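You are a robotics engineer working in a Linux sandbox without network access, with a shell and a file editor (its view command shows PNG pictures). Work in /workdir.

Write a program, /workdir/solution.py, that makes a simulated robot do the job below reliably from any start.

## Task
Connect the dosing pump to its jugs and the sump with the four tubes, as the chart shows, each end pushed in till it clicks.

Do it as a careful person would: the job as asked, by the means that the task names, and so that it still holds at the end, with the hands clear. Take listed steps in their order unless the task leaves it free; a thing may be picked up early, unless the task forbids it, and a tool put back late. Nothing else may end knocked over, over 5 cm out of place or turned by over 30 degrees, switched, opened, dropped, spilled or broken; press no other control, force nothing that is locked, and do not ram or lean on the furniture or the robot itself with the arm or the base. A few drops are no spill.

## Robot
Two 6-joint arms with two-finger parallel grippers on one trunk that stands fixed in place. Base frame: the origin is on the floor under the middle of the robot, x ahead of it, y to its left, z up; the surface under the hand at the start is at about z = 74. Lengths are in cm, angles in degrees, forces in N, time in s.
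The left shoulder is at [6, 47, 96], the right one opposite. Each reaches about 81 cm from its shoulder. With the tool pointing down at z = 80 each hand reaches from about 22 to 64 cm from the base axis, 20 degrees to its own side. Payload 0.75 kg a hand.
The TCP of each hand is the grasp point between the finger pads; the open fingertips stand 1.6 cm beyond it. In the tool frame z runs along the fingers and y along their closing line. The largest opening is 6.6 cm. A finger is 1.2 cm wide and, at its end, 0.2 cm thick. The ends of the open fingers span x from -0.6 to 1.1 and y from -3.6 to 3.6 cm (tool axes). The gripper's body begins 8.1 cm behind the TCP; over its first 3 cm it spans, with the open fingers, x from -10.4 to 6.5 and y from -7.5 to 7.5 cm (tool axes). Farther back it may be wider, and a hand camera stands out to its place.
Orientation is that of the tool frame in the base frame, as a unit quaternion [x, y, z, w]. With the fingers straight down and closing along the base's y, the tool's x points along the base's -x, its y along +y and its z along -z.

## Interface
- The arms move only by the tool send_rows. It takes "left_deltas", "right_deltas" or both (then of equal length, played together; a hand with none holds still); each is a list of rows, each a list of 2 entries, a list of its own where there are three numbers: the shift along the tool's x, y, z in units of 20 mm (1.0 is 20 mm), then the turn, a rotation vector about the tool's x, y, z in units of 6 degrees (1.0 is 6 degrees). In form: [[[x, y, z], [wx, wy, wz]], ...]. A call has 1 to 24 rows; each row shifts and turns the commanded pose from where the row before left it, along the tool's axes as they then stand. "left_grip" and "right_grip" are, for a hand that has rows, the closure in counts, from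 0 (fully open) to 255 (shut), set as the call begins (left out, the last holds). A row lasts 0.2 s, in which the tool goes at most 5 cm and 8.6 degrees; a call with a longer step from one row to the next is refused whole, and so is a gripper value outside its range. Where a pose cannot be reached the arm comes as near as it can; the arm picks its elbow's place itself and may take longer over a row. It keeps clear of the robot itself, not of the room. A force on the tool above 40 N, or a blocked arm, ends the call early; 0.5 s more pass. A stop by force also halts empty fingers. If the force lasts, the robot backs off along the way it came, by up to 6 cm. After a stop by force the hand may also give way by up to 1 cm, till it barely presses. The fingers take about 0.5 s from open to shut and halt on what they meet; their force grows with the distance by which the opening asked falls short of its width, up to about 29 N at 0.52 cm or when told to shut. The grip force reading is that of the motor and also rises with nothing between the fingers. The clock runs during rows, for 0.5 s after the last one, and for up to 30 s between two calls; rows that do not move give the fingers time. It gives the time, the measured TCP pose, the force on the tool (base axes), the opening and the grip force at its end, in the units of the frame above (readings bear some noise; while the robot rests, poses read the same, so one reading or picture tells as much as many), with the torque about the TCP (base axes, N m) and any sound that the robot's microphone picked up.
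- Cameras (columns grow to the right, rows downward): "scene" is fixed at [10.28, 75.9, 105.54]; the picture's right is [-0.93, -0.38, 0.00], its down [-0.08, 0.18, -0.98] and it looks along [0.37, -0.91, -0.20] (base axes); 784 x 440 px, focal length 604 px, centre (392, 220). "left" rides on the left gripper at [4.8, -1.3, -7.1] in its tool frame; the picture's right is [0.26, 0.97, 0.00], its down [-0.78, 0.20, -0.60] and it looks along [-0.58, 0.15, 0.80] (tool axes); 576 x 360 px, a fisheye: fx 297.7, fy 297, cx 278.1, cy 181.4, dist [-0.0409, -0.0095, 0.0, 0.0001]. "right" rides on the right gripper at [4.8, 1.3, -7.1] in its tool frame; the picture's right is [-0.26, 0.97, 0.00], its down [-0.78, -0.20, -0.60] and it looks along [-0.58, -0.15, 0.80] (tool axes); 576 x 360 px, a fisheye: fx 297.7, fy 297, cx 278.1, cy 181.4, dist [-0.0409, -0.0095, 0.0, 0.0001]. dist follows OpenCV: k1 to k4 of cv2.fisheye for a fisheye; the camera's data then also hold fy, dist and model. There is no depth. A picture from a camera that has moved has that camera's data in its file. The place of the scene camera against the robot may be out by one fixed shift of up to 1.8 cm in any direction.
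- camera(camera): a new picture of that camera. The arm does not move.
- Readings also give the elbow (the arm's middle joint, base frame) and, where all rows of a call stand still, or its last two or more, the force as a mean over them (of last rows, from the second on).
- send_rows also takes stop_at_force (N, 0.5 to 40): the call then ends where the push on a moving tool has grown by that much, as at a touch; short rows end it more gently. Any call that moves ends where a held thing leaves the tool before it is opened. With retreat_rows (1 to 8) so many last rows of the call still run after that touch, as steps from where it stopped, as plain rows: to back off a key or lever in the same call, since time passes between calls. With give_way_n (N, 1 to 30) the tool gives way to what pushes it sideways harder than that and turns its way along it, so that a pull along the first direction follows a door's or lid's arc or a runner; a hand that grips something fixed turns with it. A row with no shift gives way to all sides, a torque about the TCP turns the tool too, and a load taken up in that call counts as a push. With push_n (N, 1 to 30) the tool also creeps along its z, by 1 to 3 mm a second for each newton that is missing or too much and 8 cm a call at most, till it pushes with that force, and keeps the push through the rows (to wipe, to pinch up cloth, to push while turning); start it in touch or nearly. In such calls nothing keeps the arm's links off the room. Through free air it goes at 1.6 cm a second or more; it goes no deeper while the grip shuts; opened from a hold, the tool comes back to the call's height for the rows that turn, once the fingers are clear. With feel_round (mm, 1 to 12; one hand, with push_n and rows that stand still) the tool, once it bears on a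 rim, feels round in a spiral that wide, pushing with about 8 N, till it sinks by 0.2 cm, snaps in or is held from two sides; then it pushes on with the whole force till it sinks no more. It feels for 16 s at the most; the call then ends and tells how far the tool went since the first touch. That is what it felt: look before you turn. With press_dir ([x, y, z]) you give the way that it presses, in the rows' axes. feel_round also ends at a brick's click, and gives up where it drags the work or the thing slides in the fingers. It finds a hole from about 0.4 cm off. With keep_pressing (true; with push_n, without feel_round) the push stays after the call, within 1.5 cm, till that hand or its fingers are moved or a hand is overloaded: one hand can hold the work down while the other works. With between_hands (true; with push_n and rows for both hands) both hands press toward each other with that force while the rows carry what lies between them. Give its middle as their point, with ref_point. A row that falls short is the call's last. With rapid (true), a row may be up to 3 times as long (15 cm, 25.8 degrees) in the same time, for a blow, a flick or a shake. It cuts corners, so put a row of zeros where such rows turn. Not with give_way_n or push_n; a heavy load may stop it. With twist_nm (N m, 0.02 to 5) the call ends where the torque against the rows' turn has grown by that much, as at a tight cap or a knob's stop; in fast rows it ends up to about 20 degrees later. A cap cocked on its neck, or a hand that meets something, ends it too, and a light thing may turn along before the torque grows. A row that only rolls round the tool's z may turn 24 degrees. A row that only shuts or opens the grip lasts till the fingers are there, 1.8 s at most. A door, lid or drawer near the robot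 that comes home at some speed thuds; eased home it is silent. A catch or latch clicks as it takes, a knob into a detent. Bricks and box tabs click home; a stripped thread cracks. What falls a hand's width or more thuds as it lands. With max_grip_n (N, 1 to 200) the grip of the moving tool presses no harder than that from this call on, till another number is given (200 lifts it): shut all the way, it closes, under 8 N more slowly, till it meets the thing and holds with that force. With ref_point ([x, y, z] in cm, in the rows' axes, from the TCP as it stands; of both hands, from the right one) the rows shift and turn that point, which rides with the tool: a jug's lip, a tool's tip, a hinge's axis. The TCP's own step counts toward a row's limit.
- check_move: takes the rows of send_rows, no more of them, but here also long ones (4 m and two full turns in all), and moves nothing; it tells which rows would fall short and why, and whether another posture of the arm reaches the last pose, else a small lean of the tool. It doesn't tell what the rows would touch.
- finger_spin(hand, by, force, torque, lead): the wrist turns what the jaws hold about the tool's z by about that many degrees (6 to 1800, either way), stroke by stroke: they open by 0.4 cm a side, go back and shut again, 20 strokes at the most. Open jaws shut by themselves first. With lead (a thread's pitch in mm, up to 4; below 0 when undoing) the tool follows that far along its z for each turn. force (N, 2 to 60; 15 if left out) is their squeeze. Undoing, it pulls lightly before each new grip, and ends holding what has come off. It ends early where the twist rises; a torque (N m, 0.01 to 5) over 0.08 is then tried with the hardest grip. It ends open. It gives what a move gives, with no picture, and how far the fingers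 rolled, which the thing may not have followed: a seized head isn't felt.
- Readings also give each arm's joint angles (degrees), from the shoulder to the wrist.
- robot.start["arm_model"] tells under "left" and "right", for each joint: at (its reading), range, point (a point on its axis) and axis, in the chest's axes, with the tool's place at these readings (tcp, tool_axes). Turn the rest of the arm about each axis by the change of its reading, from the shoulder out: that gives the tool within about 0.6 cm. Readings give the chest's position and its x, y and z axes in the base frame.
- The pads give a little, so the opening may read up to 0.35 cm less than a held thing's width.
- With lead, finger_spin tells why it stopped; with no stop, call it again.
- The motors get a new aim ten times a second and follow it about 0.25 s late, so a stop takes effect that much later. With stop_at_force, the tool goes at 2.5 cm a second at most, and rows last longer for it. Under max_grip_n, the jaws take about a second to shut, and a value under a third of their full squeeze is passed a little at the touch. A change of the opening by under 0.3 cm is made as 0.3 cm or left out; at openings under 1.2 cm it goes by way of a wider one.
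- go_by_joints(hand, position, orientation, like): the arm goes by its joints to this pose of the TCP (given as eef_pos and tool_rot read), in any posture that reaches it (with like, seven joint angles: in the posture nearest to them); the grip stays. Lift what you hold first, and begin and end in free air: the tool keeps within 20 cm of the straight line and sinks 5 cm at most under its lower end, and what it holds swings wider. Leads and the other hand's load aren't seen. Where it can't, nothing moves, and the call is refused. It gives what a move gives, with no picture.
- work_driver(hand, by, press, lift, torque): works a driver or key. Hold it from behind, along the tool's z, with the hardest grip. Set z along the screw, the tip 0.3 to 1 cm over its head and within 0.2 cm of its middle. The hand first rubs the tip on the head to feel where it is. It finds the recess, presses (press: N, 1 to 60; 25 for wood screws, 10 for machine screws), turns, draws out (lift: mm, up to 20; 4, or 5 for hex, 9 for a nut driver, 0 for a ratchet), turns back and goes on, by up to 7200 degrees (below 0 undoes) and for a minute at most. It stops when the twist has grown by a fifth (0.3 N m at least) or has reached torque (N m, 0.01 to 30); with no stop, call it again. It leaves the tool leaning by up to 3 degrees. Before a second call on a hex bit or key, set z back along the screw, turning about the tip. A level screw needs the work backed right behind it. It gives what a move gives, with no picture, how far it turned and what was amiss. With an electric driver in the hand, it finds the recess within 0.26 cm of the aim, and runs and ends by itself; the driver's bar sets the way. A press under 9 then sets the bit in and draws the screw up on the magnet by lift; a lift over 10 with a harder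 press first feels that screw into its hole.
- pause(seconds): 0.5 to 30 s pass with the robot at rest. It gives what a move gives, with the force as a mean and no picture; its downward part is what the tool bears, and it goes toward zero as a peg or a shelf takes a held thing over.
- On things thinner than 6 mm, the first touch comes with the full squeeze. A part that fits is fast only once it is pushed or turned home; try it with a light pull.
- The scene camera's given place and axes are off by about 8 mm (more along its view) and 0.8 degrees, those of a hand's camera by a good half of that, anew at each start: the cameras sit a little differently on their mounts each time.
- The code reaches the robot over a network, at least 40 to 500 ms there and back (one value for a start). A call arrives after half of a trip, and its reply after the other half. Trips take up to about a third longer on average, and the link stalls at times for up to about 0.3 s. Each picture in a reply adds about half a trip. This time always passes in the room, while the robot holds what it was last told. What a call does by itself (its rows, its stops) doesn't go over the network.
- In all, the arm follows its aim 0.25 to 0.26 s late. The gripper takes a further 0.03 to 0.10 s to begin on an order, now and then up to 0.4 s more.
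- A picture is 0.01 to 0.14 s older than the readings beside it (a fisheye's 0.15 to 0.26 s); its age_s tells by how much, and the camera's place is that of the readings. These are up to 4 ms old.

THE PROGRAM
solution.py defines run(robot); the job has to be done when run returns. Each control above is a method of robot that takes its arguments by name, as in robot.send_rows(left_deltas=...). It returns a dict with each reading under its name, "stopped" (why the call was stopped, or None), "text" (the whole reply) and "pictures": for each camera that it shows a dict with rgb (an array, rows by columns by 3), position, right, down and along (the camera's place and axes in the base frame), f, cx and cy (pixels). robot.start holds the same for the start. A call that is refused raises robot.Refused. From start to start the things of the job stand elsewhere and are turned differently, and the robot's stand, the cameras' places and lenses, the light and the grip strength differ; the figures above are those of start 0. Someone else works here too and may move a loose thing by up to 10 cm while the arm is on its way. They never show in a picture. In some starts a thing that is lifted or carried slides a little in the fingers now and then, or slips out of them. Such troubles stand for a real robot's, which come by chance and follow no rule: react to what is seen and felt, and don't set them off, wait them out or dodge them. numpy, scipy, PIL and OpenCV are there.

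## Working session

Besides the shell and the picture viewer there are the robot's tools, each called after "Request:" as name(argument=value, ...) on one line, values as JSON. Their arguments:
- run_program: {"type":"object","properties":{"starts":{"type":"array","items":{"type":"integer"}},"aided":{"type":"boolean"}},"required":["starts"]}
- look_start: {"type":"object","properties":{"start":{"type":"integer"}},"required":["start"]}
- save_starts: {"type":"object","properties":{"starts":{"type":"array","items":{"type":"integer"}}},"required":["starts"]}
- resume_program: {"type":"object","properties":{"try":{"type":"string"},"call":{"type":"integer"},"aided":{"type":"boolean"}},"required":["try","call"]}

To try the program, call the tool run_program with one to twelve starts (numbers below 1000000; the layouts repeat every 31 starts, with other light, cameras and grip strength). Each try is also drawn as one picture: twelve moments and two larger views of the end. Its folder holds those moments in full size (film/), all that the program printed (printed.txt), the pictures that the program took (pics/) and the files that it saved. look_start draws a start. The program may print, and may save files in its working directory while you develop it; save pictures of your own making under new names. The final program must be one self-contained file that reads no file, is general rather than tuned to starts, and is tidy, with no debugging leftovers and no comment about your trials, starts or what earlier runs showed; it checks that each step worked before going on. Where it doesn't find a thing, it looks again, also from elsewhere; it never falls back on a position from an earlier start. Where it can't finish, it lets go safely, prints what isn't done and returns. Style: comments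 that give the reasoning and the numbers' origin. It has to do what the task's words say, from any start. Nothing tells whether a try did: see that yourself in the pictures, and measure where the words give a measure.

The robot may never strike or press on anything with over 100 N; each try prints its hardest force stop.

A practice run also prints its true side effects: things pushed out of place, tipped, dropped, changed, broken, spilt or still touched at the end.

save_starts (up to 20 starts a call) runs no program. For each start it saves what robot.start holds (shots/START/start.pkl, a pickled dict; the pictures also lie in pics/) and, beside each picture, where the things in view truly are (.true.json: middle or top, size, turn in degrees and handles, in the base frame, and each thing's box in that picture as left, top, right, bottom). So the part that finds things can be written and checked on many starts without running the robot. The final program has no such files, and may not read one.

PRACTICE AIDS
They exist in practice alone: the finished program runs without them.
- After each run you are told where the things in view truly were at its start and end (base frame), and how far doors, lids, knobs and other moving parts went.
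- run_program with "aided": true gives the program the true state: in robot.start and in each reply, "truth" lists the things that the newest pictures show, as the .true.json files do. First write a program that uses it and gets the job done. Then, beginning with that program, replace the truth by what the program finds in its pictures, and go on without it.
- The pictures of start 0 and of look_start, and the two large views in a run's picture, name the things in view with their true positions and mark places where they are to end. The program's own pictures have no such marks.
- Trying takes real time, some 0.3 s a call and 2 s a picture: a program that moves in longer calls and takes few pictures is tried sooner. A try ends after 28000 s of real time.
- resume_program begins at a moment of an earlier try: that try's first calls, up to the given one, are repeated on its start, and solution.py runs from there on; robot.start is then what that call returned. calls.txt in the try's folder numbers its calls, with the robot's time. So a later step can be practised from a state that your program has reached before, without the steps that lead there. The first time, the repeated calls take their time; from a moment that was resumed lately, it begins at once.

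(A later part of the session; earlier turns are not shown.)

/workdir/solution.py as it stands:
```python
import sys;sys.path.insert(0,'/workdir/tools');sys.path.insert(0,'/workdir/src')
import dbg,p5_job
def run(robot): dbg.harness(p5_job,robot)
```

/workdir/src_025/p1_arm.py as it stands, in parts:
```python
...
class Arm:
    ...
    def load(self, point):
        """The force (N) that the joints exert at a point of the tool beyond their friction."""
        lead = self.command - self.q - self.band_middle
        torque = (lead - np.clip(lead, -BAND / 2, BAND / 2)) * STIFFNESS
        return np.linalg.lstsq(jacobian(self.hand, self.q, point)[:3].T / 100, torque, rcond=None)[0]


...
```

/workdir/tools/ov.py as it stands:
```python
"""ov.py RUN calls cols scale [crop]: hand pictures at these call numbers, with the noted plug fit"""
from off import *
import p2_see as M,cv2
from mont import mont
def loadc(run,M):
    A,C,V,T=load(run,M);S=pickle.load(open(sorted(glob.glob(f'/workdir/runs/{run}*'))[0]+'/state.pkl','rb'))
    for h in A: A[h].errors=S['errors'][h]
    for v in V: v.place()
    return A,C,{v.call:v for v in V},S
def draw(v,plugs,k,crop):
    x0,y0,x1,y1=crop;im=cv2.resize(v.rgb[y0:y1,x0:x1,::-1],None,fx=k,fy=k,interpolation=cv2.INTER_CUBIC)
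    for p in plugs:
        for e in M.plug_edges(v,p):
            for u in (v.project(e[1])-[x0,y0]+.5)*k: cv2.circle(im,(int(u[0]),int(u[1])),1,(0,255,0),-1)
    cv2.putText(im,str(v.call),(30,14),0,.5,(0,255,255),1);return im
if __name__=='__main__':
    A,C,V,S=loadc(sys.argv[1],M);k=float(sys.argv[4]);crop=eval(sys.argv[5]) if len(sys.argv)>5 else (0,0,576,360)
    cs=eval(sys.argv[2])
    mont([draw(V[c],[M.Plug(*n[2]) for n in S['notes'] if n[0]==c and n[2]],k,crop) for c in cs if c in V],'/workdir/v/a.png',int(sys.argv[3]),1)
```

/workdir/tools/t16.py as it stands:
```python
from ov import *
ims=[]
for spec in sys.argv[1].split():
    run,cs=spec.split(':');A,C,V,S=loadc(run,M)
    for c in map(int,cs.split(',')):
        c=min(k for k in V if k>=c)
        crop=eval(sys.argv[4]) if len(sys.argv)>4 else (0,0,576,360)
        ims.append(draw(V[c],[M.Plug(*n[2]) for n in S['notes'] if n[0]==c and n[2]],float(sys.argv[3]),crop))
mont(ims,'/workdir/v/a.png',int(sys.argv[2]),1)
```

Request:
run_program(starts=[330,352,303,315,346,361], aided=true)

```text
start 330: the program ran to its end; ended at 1261 s after 611 calls; force stops 0; side effects: none; picture: runs/043_start330/film.png
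truly, at the start (base frame, cm): red dosing tube middle [35.5, 1.0, 75.0]; red tube plug middle [32.6, -10.3, 74.8], turned 1.0 degrees; red tube plug middle [37.3, -10.3, 74.8], turned 0.0 degrees; blue dosing tube middle [38.0, 12.7, 74.3]; blue tube plug middle [32.1, 2.7, 74.8], turned 160.0 degrees; blue tube plug middle [36.4, 1.1, 74.8], turned -16.0 degrees; red dosing tube middle [31.9, -30.0, 74.4]; red tube plug middle [29.8, -18.4, 74.8], turned 1.0 degrees; red tube plug middle [34.4, -18.5, 74.8], turned 177.0 degrees; blue dosing tube middle [40.3, -29.4, 74.4]; blue tube plug middle [39.6, -17.7, 74.8], turned 170.0 degrees; blue tube plug middle [44.2, -18.3, 74.8], turned -5.0 degrees; nano sump middle [55.5, -32.2, 79.3], turned -79.0 degrees; buffer jug middle [54.5, 7.5, 79.9], turned -90.0 degrees; twin dosing pump middle [53.7, -8.8, 78.0], turned -84.0 degrees; calcium jug middle [63.0, 19.0, 79.9], turned -72.0 degrees
truly, at the end (base frame, cm): red dosing tube middle [57.2, 5.2, 93.1]; red tube plug middle [60.2, 18.0, 85.7], turned 68.0 degrees; red tube plug middle [49.5, -2.4, 83.1], turned 153.0 degrees; blue dosing tube middle [50.8, 0.0, 84.8]; blue tube plug middle [45.9, 8.2, 75.6], turned 91.0 degrees; red dosing tube middle [53.6, -16.9, 93.6]; red tube plug middle [50.1, -28.0, 85.7], turned 110.0 degrees; red tube plug middle [49.9, -6.6, 83.3], turned -23.0 degrees; blue dosing tube middle [53.3, -23.0, 92.6]; blue tube plug middle [51.3, -34.3, 85.7], turned 110.0 degrees; blue tube plug middle [51.0, -16.1, 83.1], turned -55.0 degrees; nano sump middle [55.5, -32.2, 79.3], turned -79.0 degrees
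calls 612 taken 7 t 1761 cpu 108

start 352: the program ran to its end; ended at 1025 s after 545 calls; force stops 0; side effects: none; picture: runs/043_start352/film.png
truly, at the start (base frame, cm): red dosing tube middle [31.7, 0.1, 74.4]; red tube plug middle [33.6, -11.4, 74.8], turned 24.0 degrees; red tube plug middle [37.9, -9.8, 74.8], turned -161.0 degrees; blue dosing tube middle [22.7, 10.5, 74.3]; blue tube plug middle [23.1, -1.2, 74.8], turned -168.0 degrees; blue tube plug middle [27.6, -0.1, 74.8], turned 16.0 degrees; red dosing tube middle [27.7, -22.8, 74.4]; red tube plug middle [25.2, -11.4, 74.8], turned 3.0 degrees; red tube plug middle [29.8, -11.3, 74.8], turned 179.0 degrees; blue dosing tube middle [34.6, -36.1, 74.4]; blue tube plug middle [34.7, -24.4, 74.8], turned 166.0 degrees; blue tube plug middle [39.2, -25.4, 74.8], turned -9.0 degrees; buffer jug middle [49.0, 6.0, 79.9], turned -105.0 degrees; nano sump middle [52.8, -35.5, 79.3], turned -94.0 degrees; calcium jug middle [49.3, 19.4, 79.9], turned -85.0 degrees; twin dosing pump middle [49.4, -10.8, 78.0], turned -92.0 degrees
truly, at the end (base frame, cm): red dosing tube middle [46.1, 5.6, 88.0]; red tube plug middle [46.3, 19.1, 85.7], turned 59.0 degrees; red tube plug middle [46.0, -3.8, 83.1], turned -154.0 degrees; blue dosing tube middle [47.6, -3.3, 87.4]; blue tube plug middle [45.7, -13.4, 83.2], turned -131.0 degrees; blue tube plug middle [46.1, 6.7, 85.7], turned 83.0 degrees; red dosing tube middle [51.6, -18.1, 92.7]; red tube plug middle [48.7, -29.9, 85.7], turned 130.0 degrees; red tube plug middle [45.9, -8.1, 83.2], turned -25.0 degrees; blue dosing tube middle [50.2, -24.6, 91.8]; blue tube plug middle [48.2, -36.3, 85.7], turned 97.0 degrees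; blue tube plug middle [45.5, -17.6, 83.2], turned -51.0 degrees; nano sump middle [52.8, -35.4, 79.3], turned -94.0 degrees; calcium jug middle [49.3, 19.4, 79.9], turned -85.0 degrees
calls 546 taken 8 t 1651 cpu 86

start 303: the program ran to its end; ended at 861 s after 440 calls; force stops 0; side effects: none; picture: runs/043_start303/film.png
truly, at the start (base frame, cm): red dosing tube middle [34.6, -0.8, 74.4]; red tube plug middle [33.3, -12.4, 74.8], turned 7.0 degrees; red tube plug middle [37.8, -12.0, 74.8], turned -177.0 degrees; blue dosing tube middle [42.5, 6.2, 74.4]; blue tube plug middle [39.0, -5.0, 74.8], turned 172.0 degrees; blue tube plug middle [43.6, -5.5, 74.8], turned -4.0 degrees; red dosing tube middle [32.7, -36.8, 74.4]; red tube plug middle [29.3, -25.6, 74.8], turned 7.0 degrees; red tube plug middle [33.9, -25.2, 74.8], turned -176.0 degrees; blue dosing tube middle [41.8, -35.2, 74.4]; blue tube plug middle [39.4, -23.7, 74.8], turned 178.0 degrees; blue tube plug middle [44.0, -23.7, 74.8], turned 3.0 degrees; buffer jug middle [55.3, 6.7, 79.9], turned -88.0 degrees; twin dosing pump middle [53.8, -10.2, 78.0], turned -99.0 degrees; calcium jug middle [59.2, 19.0, 79.9], turned -71.0 degrees; nano sump middle [56.0, -34.1, 79.3], turned -87.0 degrees
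truly, at the end (base frame, cm): red dosing tube middle [56.2, 5.9, 93.5]; red tube plug middle [56.4, 18.1, 85.8], turned 81.0 degrees; red tube plug middle [51.3, -2.8, 83.1], turned -164.0 degrees; blue dosing tube middle [55.2, -4.2, 92.7]; blue tube plug middle [52.3, 6.5, 85.8], turned 67.0 degrees; blue tube plug middle [49.8, -12.2, 83.2], turned -88.0 degrees; red dosing tube middle [54.3, -17.3, 93.4]; red tube plug middle [51.3, -29.1, 85.8], turned 112.0 degrees; red tube plug middle [50.6, -7.0, 83.2], turned -40.0 degrees; blue dosing tube middle [53.0, -23.7, 92.2]; blue tube plug middle [51.6, -35.6, 85.8], turned 109.0 degrees; blue tube plug middle [49.1, -16.4, 83.1], turned -27.0 degrees; nano sump middle [56.0, -34.1, 79.3], turned -87.0 degrees
calls 441 taken 8 t 1354 cpu 32

start 315: the program ran to its end; ended at 814 s after 470 calls; force stops 0; side effects: none; picture: runs/043_start315/film.png
truly, at the start (base frame, cm): red dosing tube middle [29.0, -1.5, 74.3]; red tube plug middle [25.3, -12.9, 74.8], turned 13.0 degrees; red tube plug middle [29.7, -11.9, 74.8], turned -168.0 degrees; blue dosing tube middle [22.8, 13.2, 74.4]; blue tube plug middle [22.6, 1.5, 74.8], turned -171.0 degrees; blue tube plug middle [27.1, 2.3, 74.8], turned -172.0 degrees; red dosing tube middle [26.2, -44.5, 74.4]; red tube plug middle [22.1, -33.6, 74.8], turned 11.0 degrees; red tube plug middle [26.6, -32.8, 74.8], turned -172.0 degrees; blue dosing tube middle [35.9, -34.4, 74.4]; blue tube plug middle [29.4, -24.6, 74.8], turned -160.0 degrees; blue tube plug middle [33.6, -22.9, 74.8], turned 25.0 degrees; buffer jug middle [42.2, 1.7, 79.9], turned -89.0 degrees; twin dosing pump middle [43.5, -15.9, 78.0], turned -96.0 degrees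; calcium jug middle [45.9, 13.1, 79.9], turned -95.0 degrees; nano sump middle [47.1, -38.3, 79.3], turned -90.0 degrees
truly, at the end (base frame, cm): red dosing tube middle [39.5, 2.6, 90.1]; red tube plug middle [43.0, 13.3, 85.7], turned 47.0 degrees; red tube plug middle [40.6, -8.6, 83.1], turned 103.0 degrees; blue dosing tube middle [39.8, -8.4, 89.5]; blue tube plug middle [36.5, -8.6, 76.0], turned 58.0 degrees; blue tube plug middle [39.2, 1.6, 85.8], turned 91.0 degrees; red dosing tube middle [37.4, -25.0, 82.7]; red tube plug middle [40.2, -12.9, 83.2], turned 20.0 degrees; red tube plug middle [42.5, -33.1, 85.8], turned -113.0 degrees; blue dosing tube middle [43.7, -29.2, 94.2]; blue tube plug middle [42.6, -39.5, 85.7], turned 76.0 degrees; blue tube plug middle [39.1, -22.4, 83.1], turned -54.0 degrees; nano sump middle [47.1, -38.3, 79.3], turned -90.0 degrees; twin dosing pump middle [43.5, -15.9, 78.0], turned -96.0 degrees
calls 471 taken 7 t 1327 cpu 76

start 346: the program ran to its end; ended at 964 s after 556 calls; force stops 0; side effects: none; picture: runs/043_start346/film.png
truly, at the start (base frame, cm): red dosing tube middle [29.0, -1.5, 74.3]; red tube plug middle [25.3, -12.9, 74.8], turned 13.0 degrees; red tube plug middle [29.7, -11.9, 74.8], turned -168.0 degrees; blue dosing tube middle [22.8, 13.2, 74.4]; blue tube plug middle [22.6, 1.5, 74.8], turned -171.0 degrees; blue tube plug middle [27.1, 2.3, 74.8], turned -172.0 degrees; red dosing tube middle [26.2, -44.5, 74.4]; red tube plug middle [22.1, -33.6, 74.8], turned 11.0 degrees; red tube plug middle [26.6, -32.8, 74.8], turned -172.0 degrees; blue dosing tube middle [35.9, -34.4, 74.4]; blue tube plug middle [29.4, -24.6, 74.8], turned -160.0 degrees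; blue tube plug middle [33.6, -22.9, 74.8], turned 25.0 degrees; buffer jug middle [42.2, 1.7, 79.9], turned -89.0 degrees; calcium jug middle [45.9, 13.1, 79.9], turned -95.0 degrees; twin dosing pump middle [43.5, -15.9, 78.0], turned -96.0 degrees; nano sump middle [47.1, -38.3, 79.3], turned -90.0 degrees
truly, at the end (base frame, cm): red dosing tube middle [38.4, 1.6, 92.9]; red tube plug middle [42.9, 13.3, 85.7], turned 47.0 degrees; red tube plug middle [40.6, -8.7, 83.1], turned 103.0 degrees; blue dosing tube middle [44.3, -8.7, 92.2]; blue tube plug middle [39.2, 1.6, 85.8], turned 123.0 degrees; blue tube plug middle [39.6, -18.2, 83.1], turned -90.0 degrees; red dosing tube middle [37.4, -25.1, 82.5]; red tube plug middle [40.2, -13.0, 83.2], turned 23.0 degrees; red tube plug middle [42.6, -33.1, 85.8], turned -109.0 degrees; blue dosing tube middle [43.8, -29.2, 94.3]; blue tube plug middle [42.6, -39.5, 85.8], turned 80.0 degrees; blue tube plug middle [39.2, -22.5, 83.2], turned -27.0 degrees; nano sump middle [47.1, -38.3, 79.3], turned -90.0 degrees; twin dosing pump middle [43.5, -16.0, 78.0], turned -96.0 degrees
calls 557 taken 8 t 1601 cpu 57

start 361: the program ran to its end; ended at 1119 s after 507 calls; force stops 0; side effects: none; picture: runs/043_start361/film.png
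truly, at the start (base frame, cm): red dosing tube middle [35.5, 1.0, 75.0]; red tube plug middle [32.6, -10.3, 74.8], turned 1.0 degrees; red tube plug middle [37.3, -10.3, 74.8], turned 0.0 degrees; blue dosing tube middle [38.0, 12.7, 74.3]; blue tube plug middle [32.1, 2.7, 74.8], turned 160.0 degrees; blue tube plug middle [36.4, 1.1, 74.8], turned -16.0 degrees; red dosing tube middle [31.9, -30.0, 74.4]; red tube plug middle [29.8, -18.4, 74.8], turned 1.0 degrees; red tube plug middle [34.4, -18.5, 74.8], turned 177.0 degrees; blue dosing tube middle [40.3, -29.4, 74.4]; blue tube plug middle [39.6, -17.7, 74.8], turned 170.0 degrees; blue tube plug middle [44.2, -18.3, 74.8], turned -5.0 degrees; buffer jug middle [54.5, 7.5, 79.9], turned -90.0 degrees; twin dosing pump middle [53.7, -8.8, 78.0], turned -84.0 degrees; calcium jug middle [63.0, 19.0, 79.9], turned -72.0 degrees; nano sump middle [55.5, -32.2, 79.3], turned -79.0 degrees
truly, at the end (base frame, cm): red dosing tube middle [57.0, 5.2, 93.0]; red tube plug middle [60.2, 18.0, 85.8], turned 66.0 degrees; red tube plug middle [49.4, -2.3, 83.2], turned 149.0 degrees; blue dosing tube middle [53.7, -2.1, 90.4]; blue tube plug middle [50.5, -11.9, 83.2], turned 131.0 degrees; blue tube plug middle [51.6, 7.4, 85.8], turned 75.0 degrees; red dosing tube middle [53.5, -16.9, 93.7]; red tube plug middle [50.1, -28.0, 85.7], turned 107.0 degrees; red tube plug middle [49.9, -6.6, 83.2], turned -18.0 degrees; blue dosing tube middle [53.3, -22.7, 92.8]; blue tube plug middle [51.3, -34.2, 85.7], turned 102.0 degrees; blue tube plug middle [51.0, -16.1, 83.1], turned -21.0 degrees; nano sump middle [55.5, -32.2, 79.3], turned -79.0 degrees
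calls 508 taken 8 t 1727 cpu 87
```

```bash
cd /workdir; cp v/solution_035.py solution.py; for s in 330 315; do echo == $s; grep -E "P:|way|new\?|lay down|EXC|insert" runs/043_start$s/notes.txt | cut -c1-210 | head -70; done
```

```text
== 330
53 new? ()
55 new? (([36.44 1.86 74.69] [-0.33 -0.94 0.01] 0.92))
57 new? (([36.48 1.74 74.49] [-0.32 -0.95 0.01] 0.93))
59 new? (([36.52 1.75 74.49] [-0.32 -0.95 0.02] 0.96))
61 new? (([36.43 1.83 74.37] [-0.33 -0.94 0.01] 0.98))
61 way buffer jug (1.12 left [36.43 1.83 74.37] [-0.33 -0.94 0.01] (40 0 3.20) True 0.00)
80 insert buffer jug left -100
104 new? ()
106 new? (([41.96 -3.45 75.81] [-0.74 -0.02 -0.67] 0.93))
106 way pump B in (0.20 right [41.96 -3.45 75.81] [-0.74 -0.02 -0.67] (40 0 3.20) True 0)
118 P: pump B in: the plug lies askew in the fingers
127 new? ()
129 new? (([40.69 -2.80 75.61] [-0.89 -0.03 -0.46] 0.81))
129 way pump B in (1.65 right [40.69 -2.80 75.61] [-0.89 -0.03 -0.46] (33 0 3.20) True 0)
141 P: pump B in: the plug lies askew in the fingers
150 new? ()
152 new? (([40.49 -1.58 75.59] [-0.80 0.06 -0.60] 0.83))
152 way pump B in (0.66 right [40.49 -1.58 75.59] [-0.80 0.06 -0.60] (33 -10 3.20) True 0)
166 insert pump B in right 60
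188 P: pump B in: the plug does not stand in the pump B in
196 new? ()
198 new? ()
200 new? ()
202 new? ()
204 new? ()
206 new? ()
208 new? ()
210 new? ()
212 new? ()
214 new? ()
216 new? ()
218 new? (([46.10 8.27 76.15] [-0.35 0.60 -0.72] 0.58))
218 way pump B in (5.42 left [46.10 8.27 76.15] [-0.35 0.60 -0.72] (10 -35 3.20) False 0)
222 P: pump B in: the plug does not lie as it did
226 new? ()
228 new? (([46.16 8.32 75.92] [-0.36 0.58 -0.73] 0.70))
228 way pump B in (5.46 left [46.16 8.32 75.92] [-0.36 0.58 -0.73] (10 -35 3.20) False 0)
230 P: pump B in: the plug does not lie as it did
234 new? ()
236 new? (([46.15 8.28 75.94] [-0.35 0.58 -0.74] 0.72))
236 way pump B in (5.44 left [46.15 8.28 75.94] [-0.35 0.58 -0.74] (10 -35 3.20) False 0)
238 P: pump B in: the plug does not lie as it did
242 new? ()
244 new? (([46.16 8.30 75.93] [-0.34 0.59 -0.74] 0.72))
244 way pump B in (5.44 left [46.16 8.30 75.93] [-0.34 0.59 -0.74] (10 -35 3.20) False 0)
246 P: pump B in: the plug does not lie as it did
250 new? ()
252 new? (([46.17 8.29 75.91] [-0.34 0.59 -0.73] 0.72))
252 way pump B in (5.46 left [46.17 8.29 75.91] [-0.34 0.59 -0.73] (10 -35 3.20) False 0)
254 P: pump B in: the plug does not lie as it did
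256 P: Leaving the tube from the buffer jug to the pump B in: no plug could be put into the pump B in
257 way calcium jug (2.45 left [32.61 -9.65 74.73] [-0.01 -1.00 0.01] (40 0 3.20) True -1.00)
259 P: calcium jug: the plug does not lie as it did
264 new? ()
266 new? ()
268 new? (([34.95 -2.82 74.62] [0.25 -0.97 0.05] 0.77))
270 new? (([34.89 -2.78 74.50] [0.23 -0.97 0.07] 0.75))
272 new? (([34.94 -2.83 74.67] [0.24 -0.97 0.05] 0.64))
272 way calcium jug (1.51 left [34.94 -2.83 74.67] [0.24 -0.97 0.05] (40 0 3.20) True 0.00)
287 P: calcium jug: the plug is not in the fingers
293 new? ()
295 new? (([36.85 -4.37 74.78] [0.22 -0.98 0.03] 0.92) ([33.11 -5.34 74.87] [0.29 -0.95 0.10] 0.92))
295 way calcium jug (1.68 left [33.11 -5.34 74.87] [0.29 -0.95 0.10] (33 -10 3.20) True -1.00)
315 insert calcium jug left -90
338 new? ()
340 new? (([43.87 15.46 75.84] [-0.52 0.47 -0.71] 0.86))
340 way pump A in (0.53 left [43.87 15.46 75.84] [-0.52 0.47 -0.71] (33 0 3.20) True 0)
354 insert pump A in left -10
379 way sump A (0.35 right [29.85 -18.94 74.71] [0.01 1.00 -0.01] (40 0 3.20) True 1.00)
399 insert sump A right 110
== 315
50 way buffer jug (6.51 right [22.51 2.23 74.78] [0.22 -0.97 0.00] (0 -17 2.40) False -1.00)
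61 lay down [26.00 8.34 74.75] [-0.32 -0.95 0.00] (-0.10 0)
70 new? ()
72 new? (([27.61 7.89 74.80] [-0.39 -0.92 0.02] 0.97) ([25.85 8.36 74.86] [-0.22 -0.98 0.02] 0.96))
72 way buffer jug (7.93 left [25.85 8.36 74.86] [-0.22 -0.98 0.02] (40 10 2.00) True -1.00)
80 P: buffer jug: the left arm stopped: out of reach
81 P: Leaving the tube from the buffer jug to the pump B in: the left arm stopped: out of reach
82 way calcium jug (3.66 left [25.30 -12.08 74.76] [0.24 -0.97 0.00] (33 -17 2.40) True -1.00)
102 insert calcium jug left -110
127 new? ()
129 new? (([27.81 15.79 76.84] [-0.55 -0.08 -0.83] 0.62))
129 way pump A in (0.98 left [27.81 15.79 76.84] [-0.55 -0.08 -0.83] (40 0 3.20) True 0)
133 P: pump A in: the plug does not lie as it did
137 new? ()
139 new? (([27.81 15.25 76.09] [-0.57 0.20 -0.80] 0.73))
139 way pump A in (1.03 left [27.81 15.25 76.09] [-0.57 0.20 -0.80] (40 0 3.20) True 0)
153 insert pump A in left -10
176 way sump A (2.20 right [27.16 -33.23 74.73] [-0.18 0.98 0.01] (40 0 3.20) True -1.00)
193 insert sump A right -110
216 new? ()
218 new? (([28.50 -37.72 75.61] [-0.65 0.52 -0.55] 0.95))
218 way pump A out (0.45 right [28.50 -37.72 75.61] [-0.65 0.52 -0.55] (40 0 3.20) True 0)
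232 insert pump A out right 0
257 way sump B (0.90 right [29.96 -24.91 74.74] [-0.41 0.91 -0.00] (40 -10 3.20) True 1.00)
276 insert sump B right 100
300 new? ()
302 new? (([29.38 -32.70 75.62] [-0.67 -0.47 -0.57] 0.82))
302 way pump B out (0.13 right [29.38 -32.70 75.62] [-0.67 -0.47 -0.57] (40 0 3.20) True 0)
315 insert pump B out right -20
340 new? ()
342 new? ()
344 new? ()
346 new? ()
348 new? ()
350 new? ()
352 new? ()
354 new? ()
356 new? ()
358 new? ()
361 new? (([28.06 7.55 74.86] [-0.38 -0.92 -0.07] 0.75))
361 way buffer jug (0.51 left [28.06 7.55 74.86] [-0.38 -0.92 -0.07] (47 0 3.20) True 0.00)
381 insert buffer jug left -90
405 new? ()
407 new? (([37.92 -12.82 76.55] [-0.18 -0.22 -0.96] 0.58))
407 P: pump B in: the blue plug lies where it cannot be taken
409 new? ()
411 new? ()
413 new? (([37.38 -8.43 76.49] [-0.28 0.07 -0.96] 0.71))
413 way pump B in (1.27 right [37.38 -8.43 76.49] [-0.28 0.07 -0.96] (33 -10 3.20) True 0)
415 P: pump B in: the plug does not lie as it did
419 new? ()
421 new? ()
424 new? (([36.84 -8.34 76.54] [-0.36 0.09 -0.93] 0.63))
424 way pump B in (1.27 right [36.84 -8.34 76.54] [-0.36 0.09 -0.93] (33 -10 3.20) True 0)
427 P: pump B in: the plug does not lie as it did
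431 new? ()
433 new? (([36.73 -8.31 76.51] [-0.42 0.08 -0.90] 0.57))
433 way pump B in (1.30 right [36.73 -8.31 76.51] [-0.42 0.08 -0.90] (33 -10 3.20) True 0)
435 P: pump B in: the plug does not lie as it did
439 new? ()
441 new? (([36.70 -8.39 76.66] [-0.41 0.06 -0.91] 0.58))
441 way pump B in (1.27 right [36.70 -8.39 76.66] [-0.41 0.06 -0.91] (33 -10 3.20) True 0)
443 P: pump B in: the plug does not lie as it did
447 new? ()
449 new? (([36.77 -8.38 76.54] [-0.41 0.08 -0.91] 0.60))
449 way pump B in (1.28 right [36.77 -8.38 76.54] [-0.41 0.08 -0.91] (33 -10 3.20) True 0)
451 P: pump B in: the plug does not lie as it did
455 new? ()
457 new? (([36.77 -8.36 76.53] [-0.41 0.08 -0.91] 0.62))
457 way pump B in (1.28 right [36.77 -8.36 76.53] [-0.41 0.08 -0.91] (33 -10 3.20) True 0)
```

```bash
cd /workdir; cmp solution.py v/solution_035.py && echo restored; awk '$1>=104 && $1<=256' runs/043_start330/notes.txt | grep -v "new? ()" | cut -c1-170 | head -90; echo; awk '($1>=72 && $1<=82) || ($1>=405 && $1<=445)' runs/043_start315/notes.txt | grep -v "new? ()" | cut -c1-200
```

```text
restored
106 new? (([41.96 -3.45 75.81] [-0.74 -0.02 -0.67] 0.93))
106 way pump B in (0.20 right [41.96 -3.45 75.81] [-0.74 -0.02 -0.67] (40 0 3.20) True 0)
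109 pick view [-0.08 -0.01 0.64] [-0.72 -0.04 -0.70] 0.89 err[-0.26 0.12 0.54]
111 pick view [0.02 -0.06 0.17] [-0.73 -0.04 -0.68] 0.87 err[-0.17 0.07 0.07]
113 down 1.30 0 0.12
114 down 0.50 0 0.02
115 down 0 0 0.07
116 closed 1.22 [-0.36 0.00 0.68] [0.77 -0.00 0.63]
118 held [-0.46 -0.14 0.67] [0.69 -0.02 0.72] (0.14 0.18) err[1.72 0.06 -0.23]
118 P: pump B in: the plug lies askew in the fingers
129 new? (([40.69 -2.80 75.61] [-0.89 -0.03 -0.46] 0.81))
129 way pump B in (1.65 right [40.69 -2.80 75.61] [-0.89 -0.03 -0.46] (33 0 3.20) True 0)
131 pick view [-0.03 0.03 0.30] [-0.85 -0.03 -0.53] 0.89 err[-0.25 0.11 0.19]
133 pick view [-0.02 0.01 0.24] [-0.83 -0.04 -0.56] 0.84 err[-0.23 0.08 0.11]
135 down 1.30 0 0.04
136 down 0.50 0 0.09
138 down 0 1 0.06
139 closed 1.37 [-0.34 -0.00 0.72] [0.84 0.00 0.55]
141 held [-0.09 0.06 0.09] [0.95 0.03 0.30] (0.24 0.31) err[0.48 0.20 0.71]
141 P: pump B in: the plug lies askew in the fingers
152 new? (([40.49 -1.58 75.59] [-0.80 0.06 -0.60] 0.83))
152 way pump B in (0.66 right [40.49 -1.58 75.59] [-0.80 0.06 -0.60] (33 -10 3.20) True 0)
154 pick view [-0.14 -0.02 0.45] [-0.77 0.06 -0.63] 0.93 err[-0.21 0.14 0.26]
156 pick view [-0.08 0.00 0.24] [-0.78 0.05 -0.63] 0.87 err[-0.16 0.16 0.05]
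158 down 1.30 0 0.12
159 down 0.50 0 0.12
161 down 0 1 0.14
162 closed 1.29 [-0.25 0.00 0.74] [0.84 0.00 0.55]
164 held [0.29 0.05 0.42] [0.54 -0.09 0.84] (0.18 0.45) err[0.32 0.11 -0.10]
166 insert pump B in right 60
169 hold change 0.00 -0.00 0.77
169 ring [-0.02 -0.05 0.03] 0.77
171 hold change 0.09 -0.00 0.88
171 ring [-0.05 -0.01 0.04] 0.91
174 hold change 0.04 0.00 0.81
174 ring [-0.03 -0.06 0.07] 0.88
178 at 0 0 [0.01 0.08 -0.02] [0.01 0.01 -1.00]
179 press 3 [-0.04 0.09 -0.12] [-2.20 0.50 5.70] 
180 press 5 [0.10 0.11 -0.09] [1.40 1.40 9.20] 
181 press 7 [-0.38 0.18 -0.47] [-0.50 1.20 9.50] 
182 press 10 [-1.28 0.46 -1.63] [-3.40 1.90 10.70] 
182 shoulder 0.35
188 tail 0.00
188 P: pump B in: the plug does not stand in the pump B in
218 new? (([46.10 8.27 76.15] [-0.35 0.60 -0.72] 0.58))
218 way pump B in (5.42 left [46.10 8.27 76.15] [-0.35 0.60 -0.72] (10 -35 3.20) False 0)
222 pick view [0.00 0.00 0.00] [-0.35 0.60 -0.72] 0.00 err[-0.21 0.13 0.11]
222 P: pump B in: the plug does not lie as it did
228 new? (([46.16 8.32 75.92] [-0.36 0.58 -0.73] 0.70))
228 way pump B in (5.46 left [46.16 8.32 75.92] [-0.36 0.58 -0.73] (10 -35 3.20) False 0)
230 pick view [0.00 0.00 0.00] [-0.36 0.58 -0.73] 0.00 err[-0.16 0.17 -0.11]
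230 P: pump B in: the plug does not lie as it did
236 new? (([46.15 8.28 75.94] [-0.35 0.58 -0.74] 0.72))
236 way pump B in (5.44 left [46.15 8.28 75.94] [-0.35 0.58 -0.74] (10 -35 3.20) False 0)
238 pick view [0.00 0.00 0.00] [-0.35 0.58 -0.74] 0.00 err[-0.16 0.13 -0.10]
238 P: pump B in: the plug does not lie as it did
244 new? (([46.16 8.30 75.93] [-0.34 0.59 -0.74] 0.72))
244 way pump B in (5.44 left [46.16 8.30 75.93] [-0.34 0.59 -0.74] (10 -35 3.20) False 0)
246 pick view [0.00 0.00 0.00] [-0.34 0.59 -0.74] 0.00 err[-0.14 0.15 -0.11]
246 P: pump B in: the plug does not lie as it did
252 new? (([46.17 8.29 75.91] [-0.34 0.59 -0.73] 0.72))
252 way pump B in (5.46 left [46.17 8.29 75.91] [-0.34 0.59 -0.73] (10 -35 3.20) False 0)
254 pick view [0.00 0.00 0.00] [-0.34 0.59 -0.73] 0.00 err[-0.13 0.14 -0.13]
254 P: pump B in: the plug does not lie as it did
256 P: Leaving the tube from the buffer jug to the pump B in: no plug could be put into the pump B in

72 new? (([27.61 7.89 74.80] [-0.39 -0.92 0.02] 0.97) ([25.85 8.36 74.86] [-0.22 -0.98 0.02] 0.96))
72 way buffer jug (7.93 left [25.85 8.36 74.86] [-0.22 -0.98 0.02] (40 10 2.00) True -1.00)
74 pick view [-0.04 -0.03 0.01] [-0.22 -0.98 0.02] 1.00 err[-0.02 0.24 0.08]
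76 pick view [-0.03 0.01 -0.01] [-0.22 -0.98 0.01] 0.99 err[-0.01 0.28 0.05]
78 down 1.30 0 0.19
80 P: buffer jug: the left arm stopped: out of reach
81 P: Leaving the tube from the buffer jug to the pump B in: the left arm stopped: out of reach
82 way calcium jug (3.66 left [25.30 -12.08 74.76] [0.24 -0.97 0.00] (33 -17 2.40) True -1.00)
407 new? (([37.92 -12.82 76.55] [-0.18 -0.22 -0.96] 0.58))
407 P: pump B in: the blue plug lies where it cannot be taken
413 new? (([37.38 -8.43 76.49] [-0.28 0.07 -0.96] 0.71))
413 way pump B in (1.27 right [37.38 -8.43 76.49] [-0.28 0.07 -0.96] (33 -10 3.20) True 0)
415 pick view [0.00 0.00 0.00] [-0.28 0.07 -0.96] 0.00 err[0.12 0.42 -0.08]
415 P: pump B in: the plug does not lie as it did
424 new? (([36.84 -8.34 76.54] [-0.36 0.09 -0.93] 0.63))
424 way pump B in (1.27 right [36.84 -8.34 76.54] [-0.36 0.09 -0.93] (33 -10 3.20) True 0)
427 pick view [0.00 0.00 0.00] [-0.36 0.09 -0.93] 0.00 err[0.13 0.31 -0.02]
427 P: pump B in: the plug does not lie as it did
433 new? (([36.73 -8.31 76.51] [-0.42 0.08 -0.90] 0.57))
433 way pump B in (1.30 right [36.73 -8.31 76.51] [-0.42 0.08 -0.90] (33 -10 3.20) True 0)
435 pick view [-0.02 -0.10 0.25] [-0.37 0.02 -0.93] 0.11 err[-0.02 0.20 0.21]
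435 P: pump B in: the plug does not lie as it did
441 new? (([36.70 -8.39 76.66] [-0.41 0.06 -0.91] 0.58))
441 way pump B in (1.27 right [36.70 -8.39 76.66] [-0.41 0.06 -0.91] (33 -10 3.20) True 0)
443 pick view [-0.00 -0.01 -0.00] [-0.41 0.06 -0.91] 0.01 err[-0.05 0.23 0.12]
443 P: pump B in: the plug does not lie as it did
```

```bash
cd /workdir/tools; python t16.py "043_start330:118,141,164,168,171,196,218,222,230 043_start315:413,415,427" 3 1
```

```text
(no output)
```

View /workdir/v/a.png

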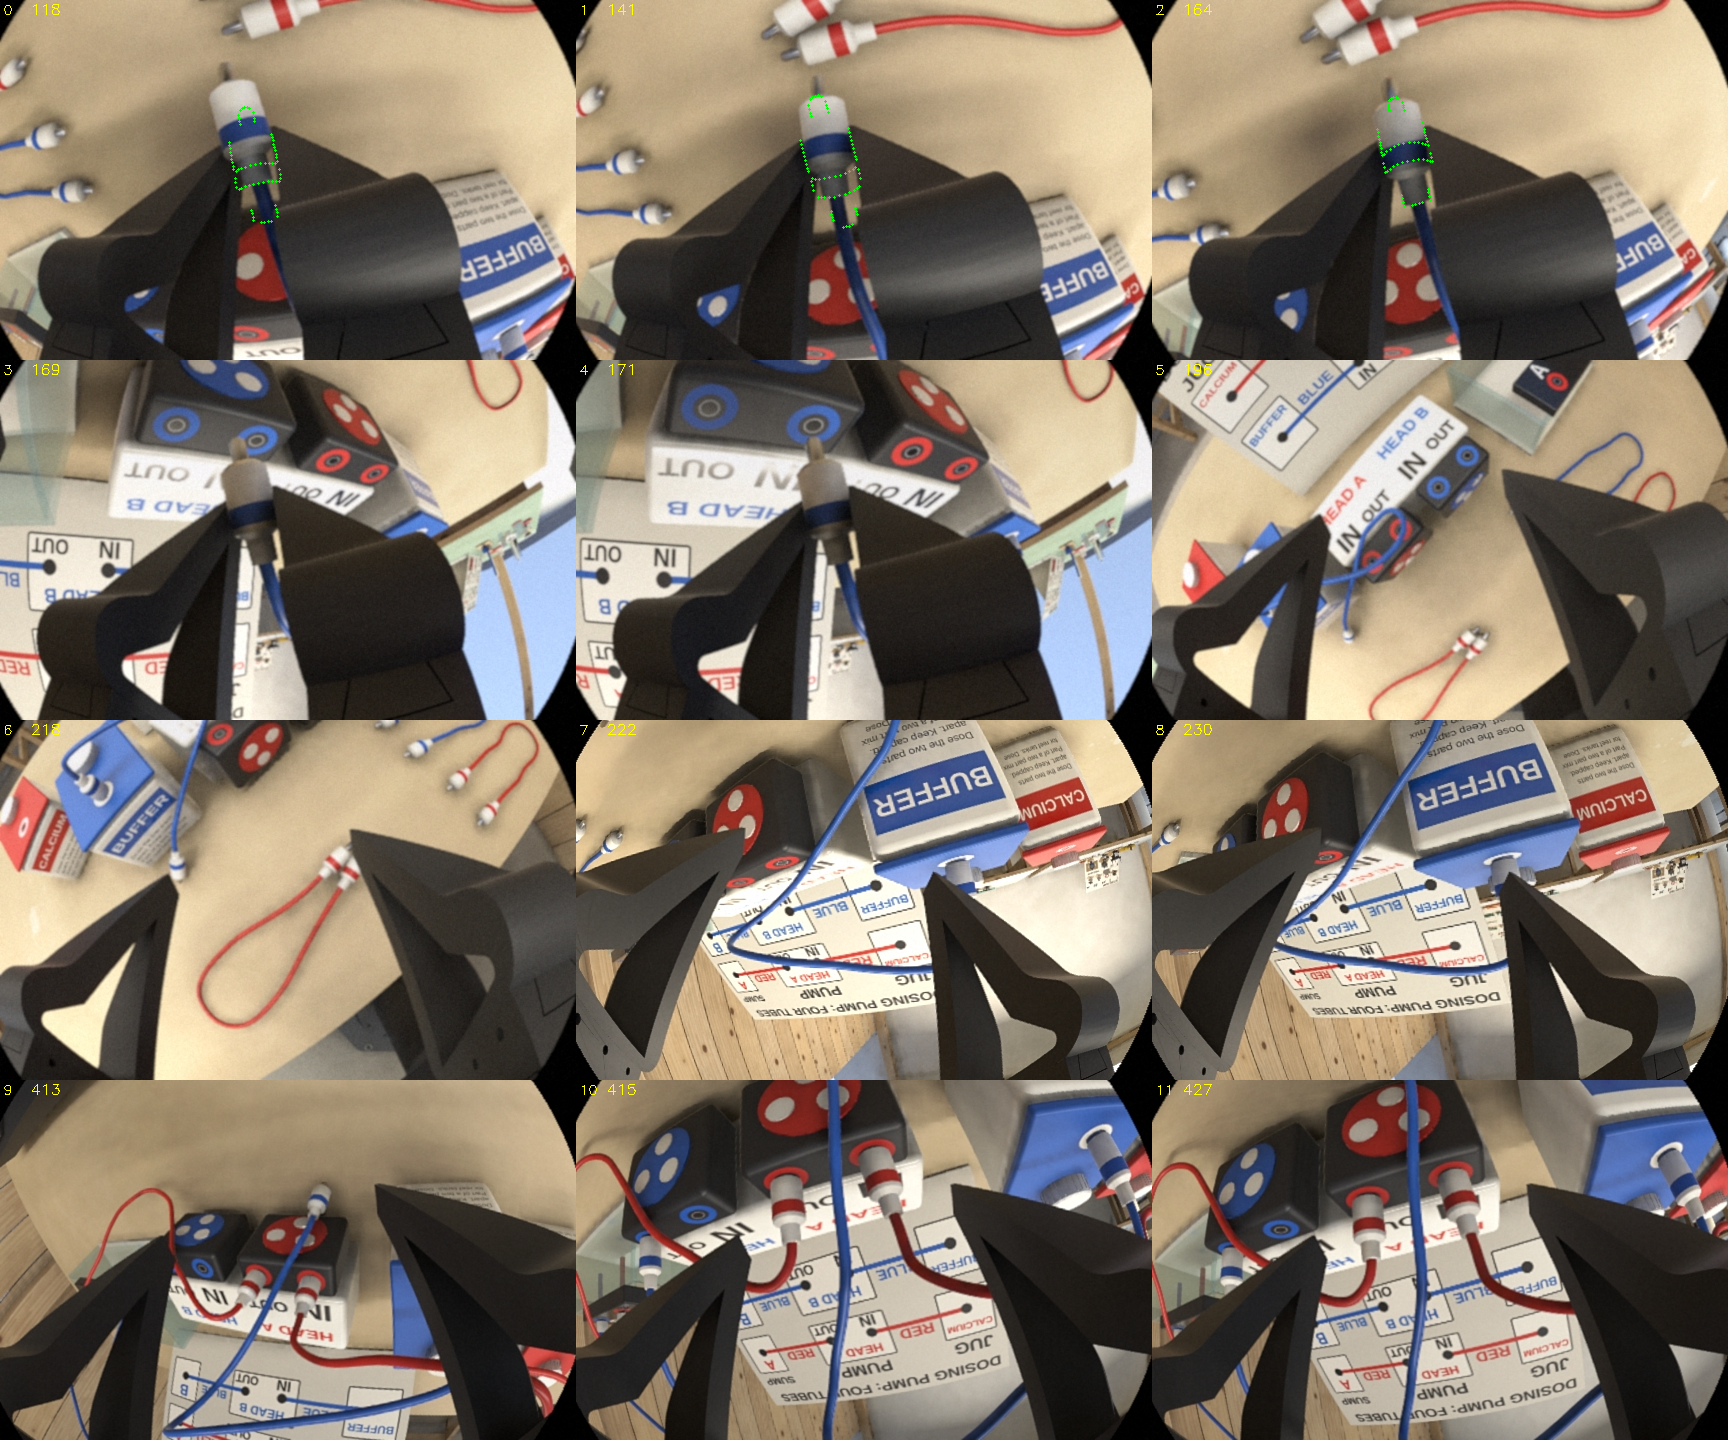

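```bash
cd /workdir/tools; cat ov.py | head -50; grep -n "def fit_plug" -A48 ../src/p2_see.py; python - <<'EOF'
import pickle,numpy as np
L=pickle.load(open('/workdir/runs/043_start315/log.pkl','rb'))
for i in range(77,84):
    n,k,r=L[i];print(i,n,{a:(np.round(np.sum(b,0),2).tolist(),len(b)) if 'deltas' in a else b for a,b in k.items()},r.get('left_eef_pos'),r['stopped'],[l for l in r['text'].splitlines() if 'reach' in l or 'command' in l])
EOF
```

```text
"""ov.py RUN calls cols scale [crop]: hand pictures at these call numbers, with the noted plug fit"""
from off import *
import p2_see as M,cv2
from mont import mont
def loadc(run,M):
    A,C,V,T=load(run,M);S=pickle.load(open(sorted(glob.glob(f'/workdir/runs/{run}*'))[0]+'/state.pkl','rb'))
    for h in A: A[h].errors=S['errors'][h]
    for v in V: v.place()
    return A,C,{v.call:v for v in V},S
def draw(v,plugs,k,crop):
    x0,y0,x1,y1=crop;im=cv2.resize(v.rgb[y0:y1,x0:x1,::-1],None,fx=k,fy=k,interpolation=cv2.INTER_CUBIC)
    for p in plugs:
        for e in M.plug_edges(v,p):
            for u in (v.project(e[1])-[x0,y0]+.5)*k: cv2.circle(im,(int(u[0]),int(u[1])),1,(0,255,0),-1)
    cv2.putText(im,str(v.call),(30,14),0,.5,(0,255,255),1);return im
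if __name__=='__main__':
    A,C,V,S=loadc(sys.argv[1],M);k=float(sys.argv[4]);crop=eval(sys.argv[5]) if len(sys.argv)>5 else (0,0,576,360)
    cs=eval(sys.argv[2])
    mont([draw(V[c],[M.Plug(*n[2]) for n in S['notes'] if n[0]==c and n[2]],k,crop) for c in cs if c in V],'/workdir/v/a.png',int(sys.argv[3]),1)
339:def fit_plug(views, plug, up, spread, reaches=(4, 3, 2, 1.5, 1.5)):
340-    """Fits a plug's edges in one or more views. spread says how far it may shift (cm) along
341-    its axis, sideways and along `up`, and swing (degrees) sideways and along `up`. The score
342-    of the result is the share of edge points that agree."""
343-    sideways = unit(np.cross(up, plug.axis))
344-    frame = np.column_stack([plug.axis, sideways, np.cross(plug.axis, sideways)])
345-    prior = np.diag(1 / np.r_[spread[:3], np.radians(spread[3:]), 0.3, 0.3])
346-    # The unknowns: shift, swing, and how many pixels blur widens the band and the body by.
347-    state = np.zeros(7)
348-
349-    def fitted():
350-        return Plug(plug.colour, plug.centre + frame @ state[:3], unit(frame @ np.r_[1, state[3:5]]))
351-
352-    for reach in reaches:
353-        rows, misses, weights, now = [], [], [], fitted()
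354-        for view in views:
355-            for image, points, tangents, outward in plug_edges(view, now):
356-                normals, slopes = view.normals(points, tangents, outward)
357-                offset, steepness = find_edges(image, view.project(points), normals, reach)
358-                shift = np.einsum("ni,nij->nj", normals, slopes)
359-                swing = np.cross(points - now.centre, shift) @ np.column_stack([frame[:, 2], -frame[:, 1]])
360-                blur = np.tile([image is view.tint[plug.colour], image is view.pale], (len(points), 1))
361-                rows.append(np.column_stack([shift @ frame, swing, blur]))
362-                misses.append(offset - blur @ state[5:])
363-                weights.append(ramp(steepness, 2, 8))
364-        rows, misses, weights = map(np.concatenate, (rows, misses, weights))
365-        step = robust_step(rows, misses, weights / 0.7 ** 2, prior, -prior @ state, 0.35 * reach)
366-        state += step
367-    result = fitted()
368-    result.score = np.mean((weights > 0.5) & (abs(misses - rows @ step) < 0.9))
369-    return result
370-
371-
372-def settle(view, plug):
373-    """Refines a plug in one view and slides it along the line of sight till it rests on the table."""
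374-    plug = fit_plug([view], plug, UP, (0.5, 0.5, 0.5, 20, 20), (3, 2, 1.5))
375-    ray, height = plug.centre - view.centre, TABLE + rest_height(max(0, plug.dip))
376-    return Plug(plug.colour, view.centre + ray * (height - view.centre[2]) / ray[2], plug.axis)
377-
378-
379-def triangulate(views, plugs):
380-    """The plug that two views show as these two, or None if their lines of sight do not meet."""
381-    eyes = np.array([view.centre for view in views])
382-    rays = unit(np.array([plug.centre for plug in plugs]) - eyes)
383-    lengths = np.linalg.lstsq(rays.T * [1, -1], eyes[1] - eyes[0], rcond=None)[0]
384-    ends = eyes + rays * lengths[:, None]
385-    if np.linalg.norm(ends[0] - ends[1]) > 0.6 or not 0.2 < ends[0][2] - TABLE < 12:
386-        return None
387-    # The axis lies in one plane through each camera.
77 send_rows {'left_deltas': ([[-1.04, -0.01, 0.92], [0.01, -0.14, -0.02]], 3)} [25.31, 8.01, 78.14] None []
78 send_rows {'left_deltas': ([[-0.45, 0.04, 0.4], [0.0, 0.0, 0.0]], 4)} [25.58, 8.16, 77.04] None []
79 send_rows {'left_deltas': ([[-0.16, 0.18, 0.4], [0.0, 0.0, 0.0]], 3)} [25.85, 7.94, 76.53] None []
80 send_rows {'left_deltas': ([[-0.42, 0.43, 0.02], [0.0, 0.0, 0.0]], 4)} [25.9, 7.82, 76.49] None ["left hand out of reach, approached as far as the arm can: row 3 (row 3: the arm would meet the robot's body; short by 0.4 cm and 0.0 degrees)"]
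81 send_rows {'left_deltas': ([[-0.27, 0.16, 0.09], [-0.06, -0.11, -0.08]], 2)} [25.88, 7.82, 76.49] None ["left hand out of reach, approached as far as the arm can: row 1 (row 1: the arm would meet the robot's body; short by 0.6 cm and 1.0 degrees)"]
82 send_rows {'left_deltas': ([[2.47, 6.72, -20.86], [-8.8, -2.79, 11.2]], 19), 'left_grip': 0} [21.66, 41.5, 105.09] None []
83 send_rows {'left_deltas': ([[9.15, -18.86, 15.31], [2.89, 6.28, -17.56]], 23), 'left_grip': 0} [27.76, -11.7, 84.82] None []
```

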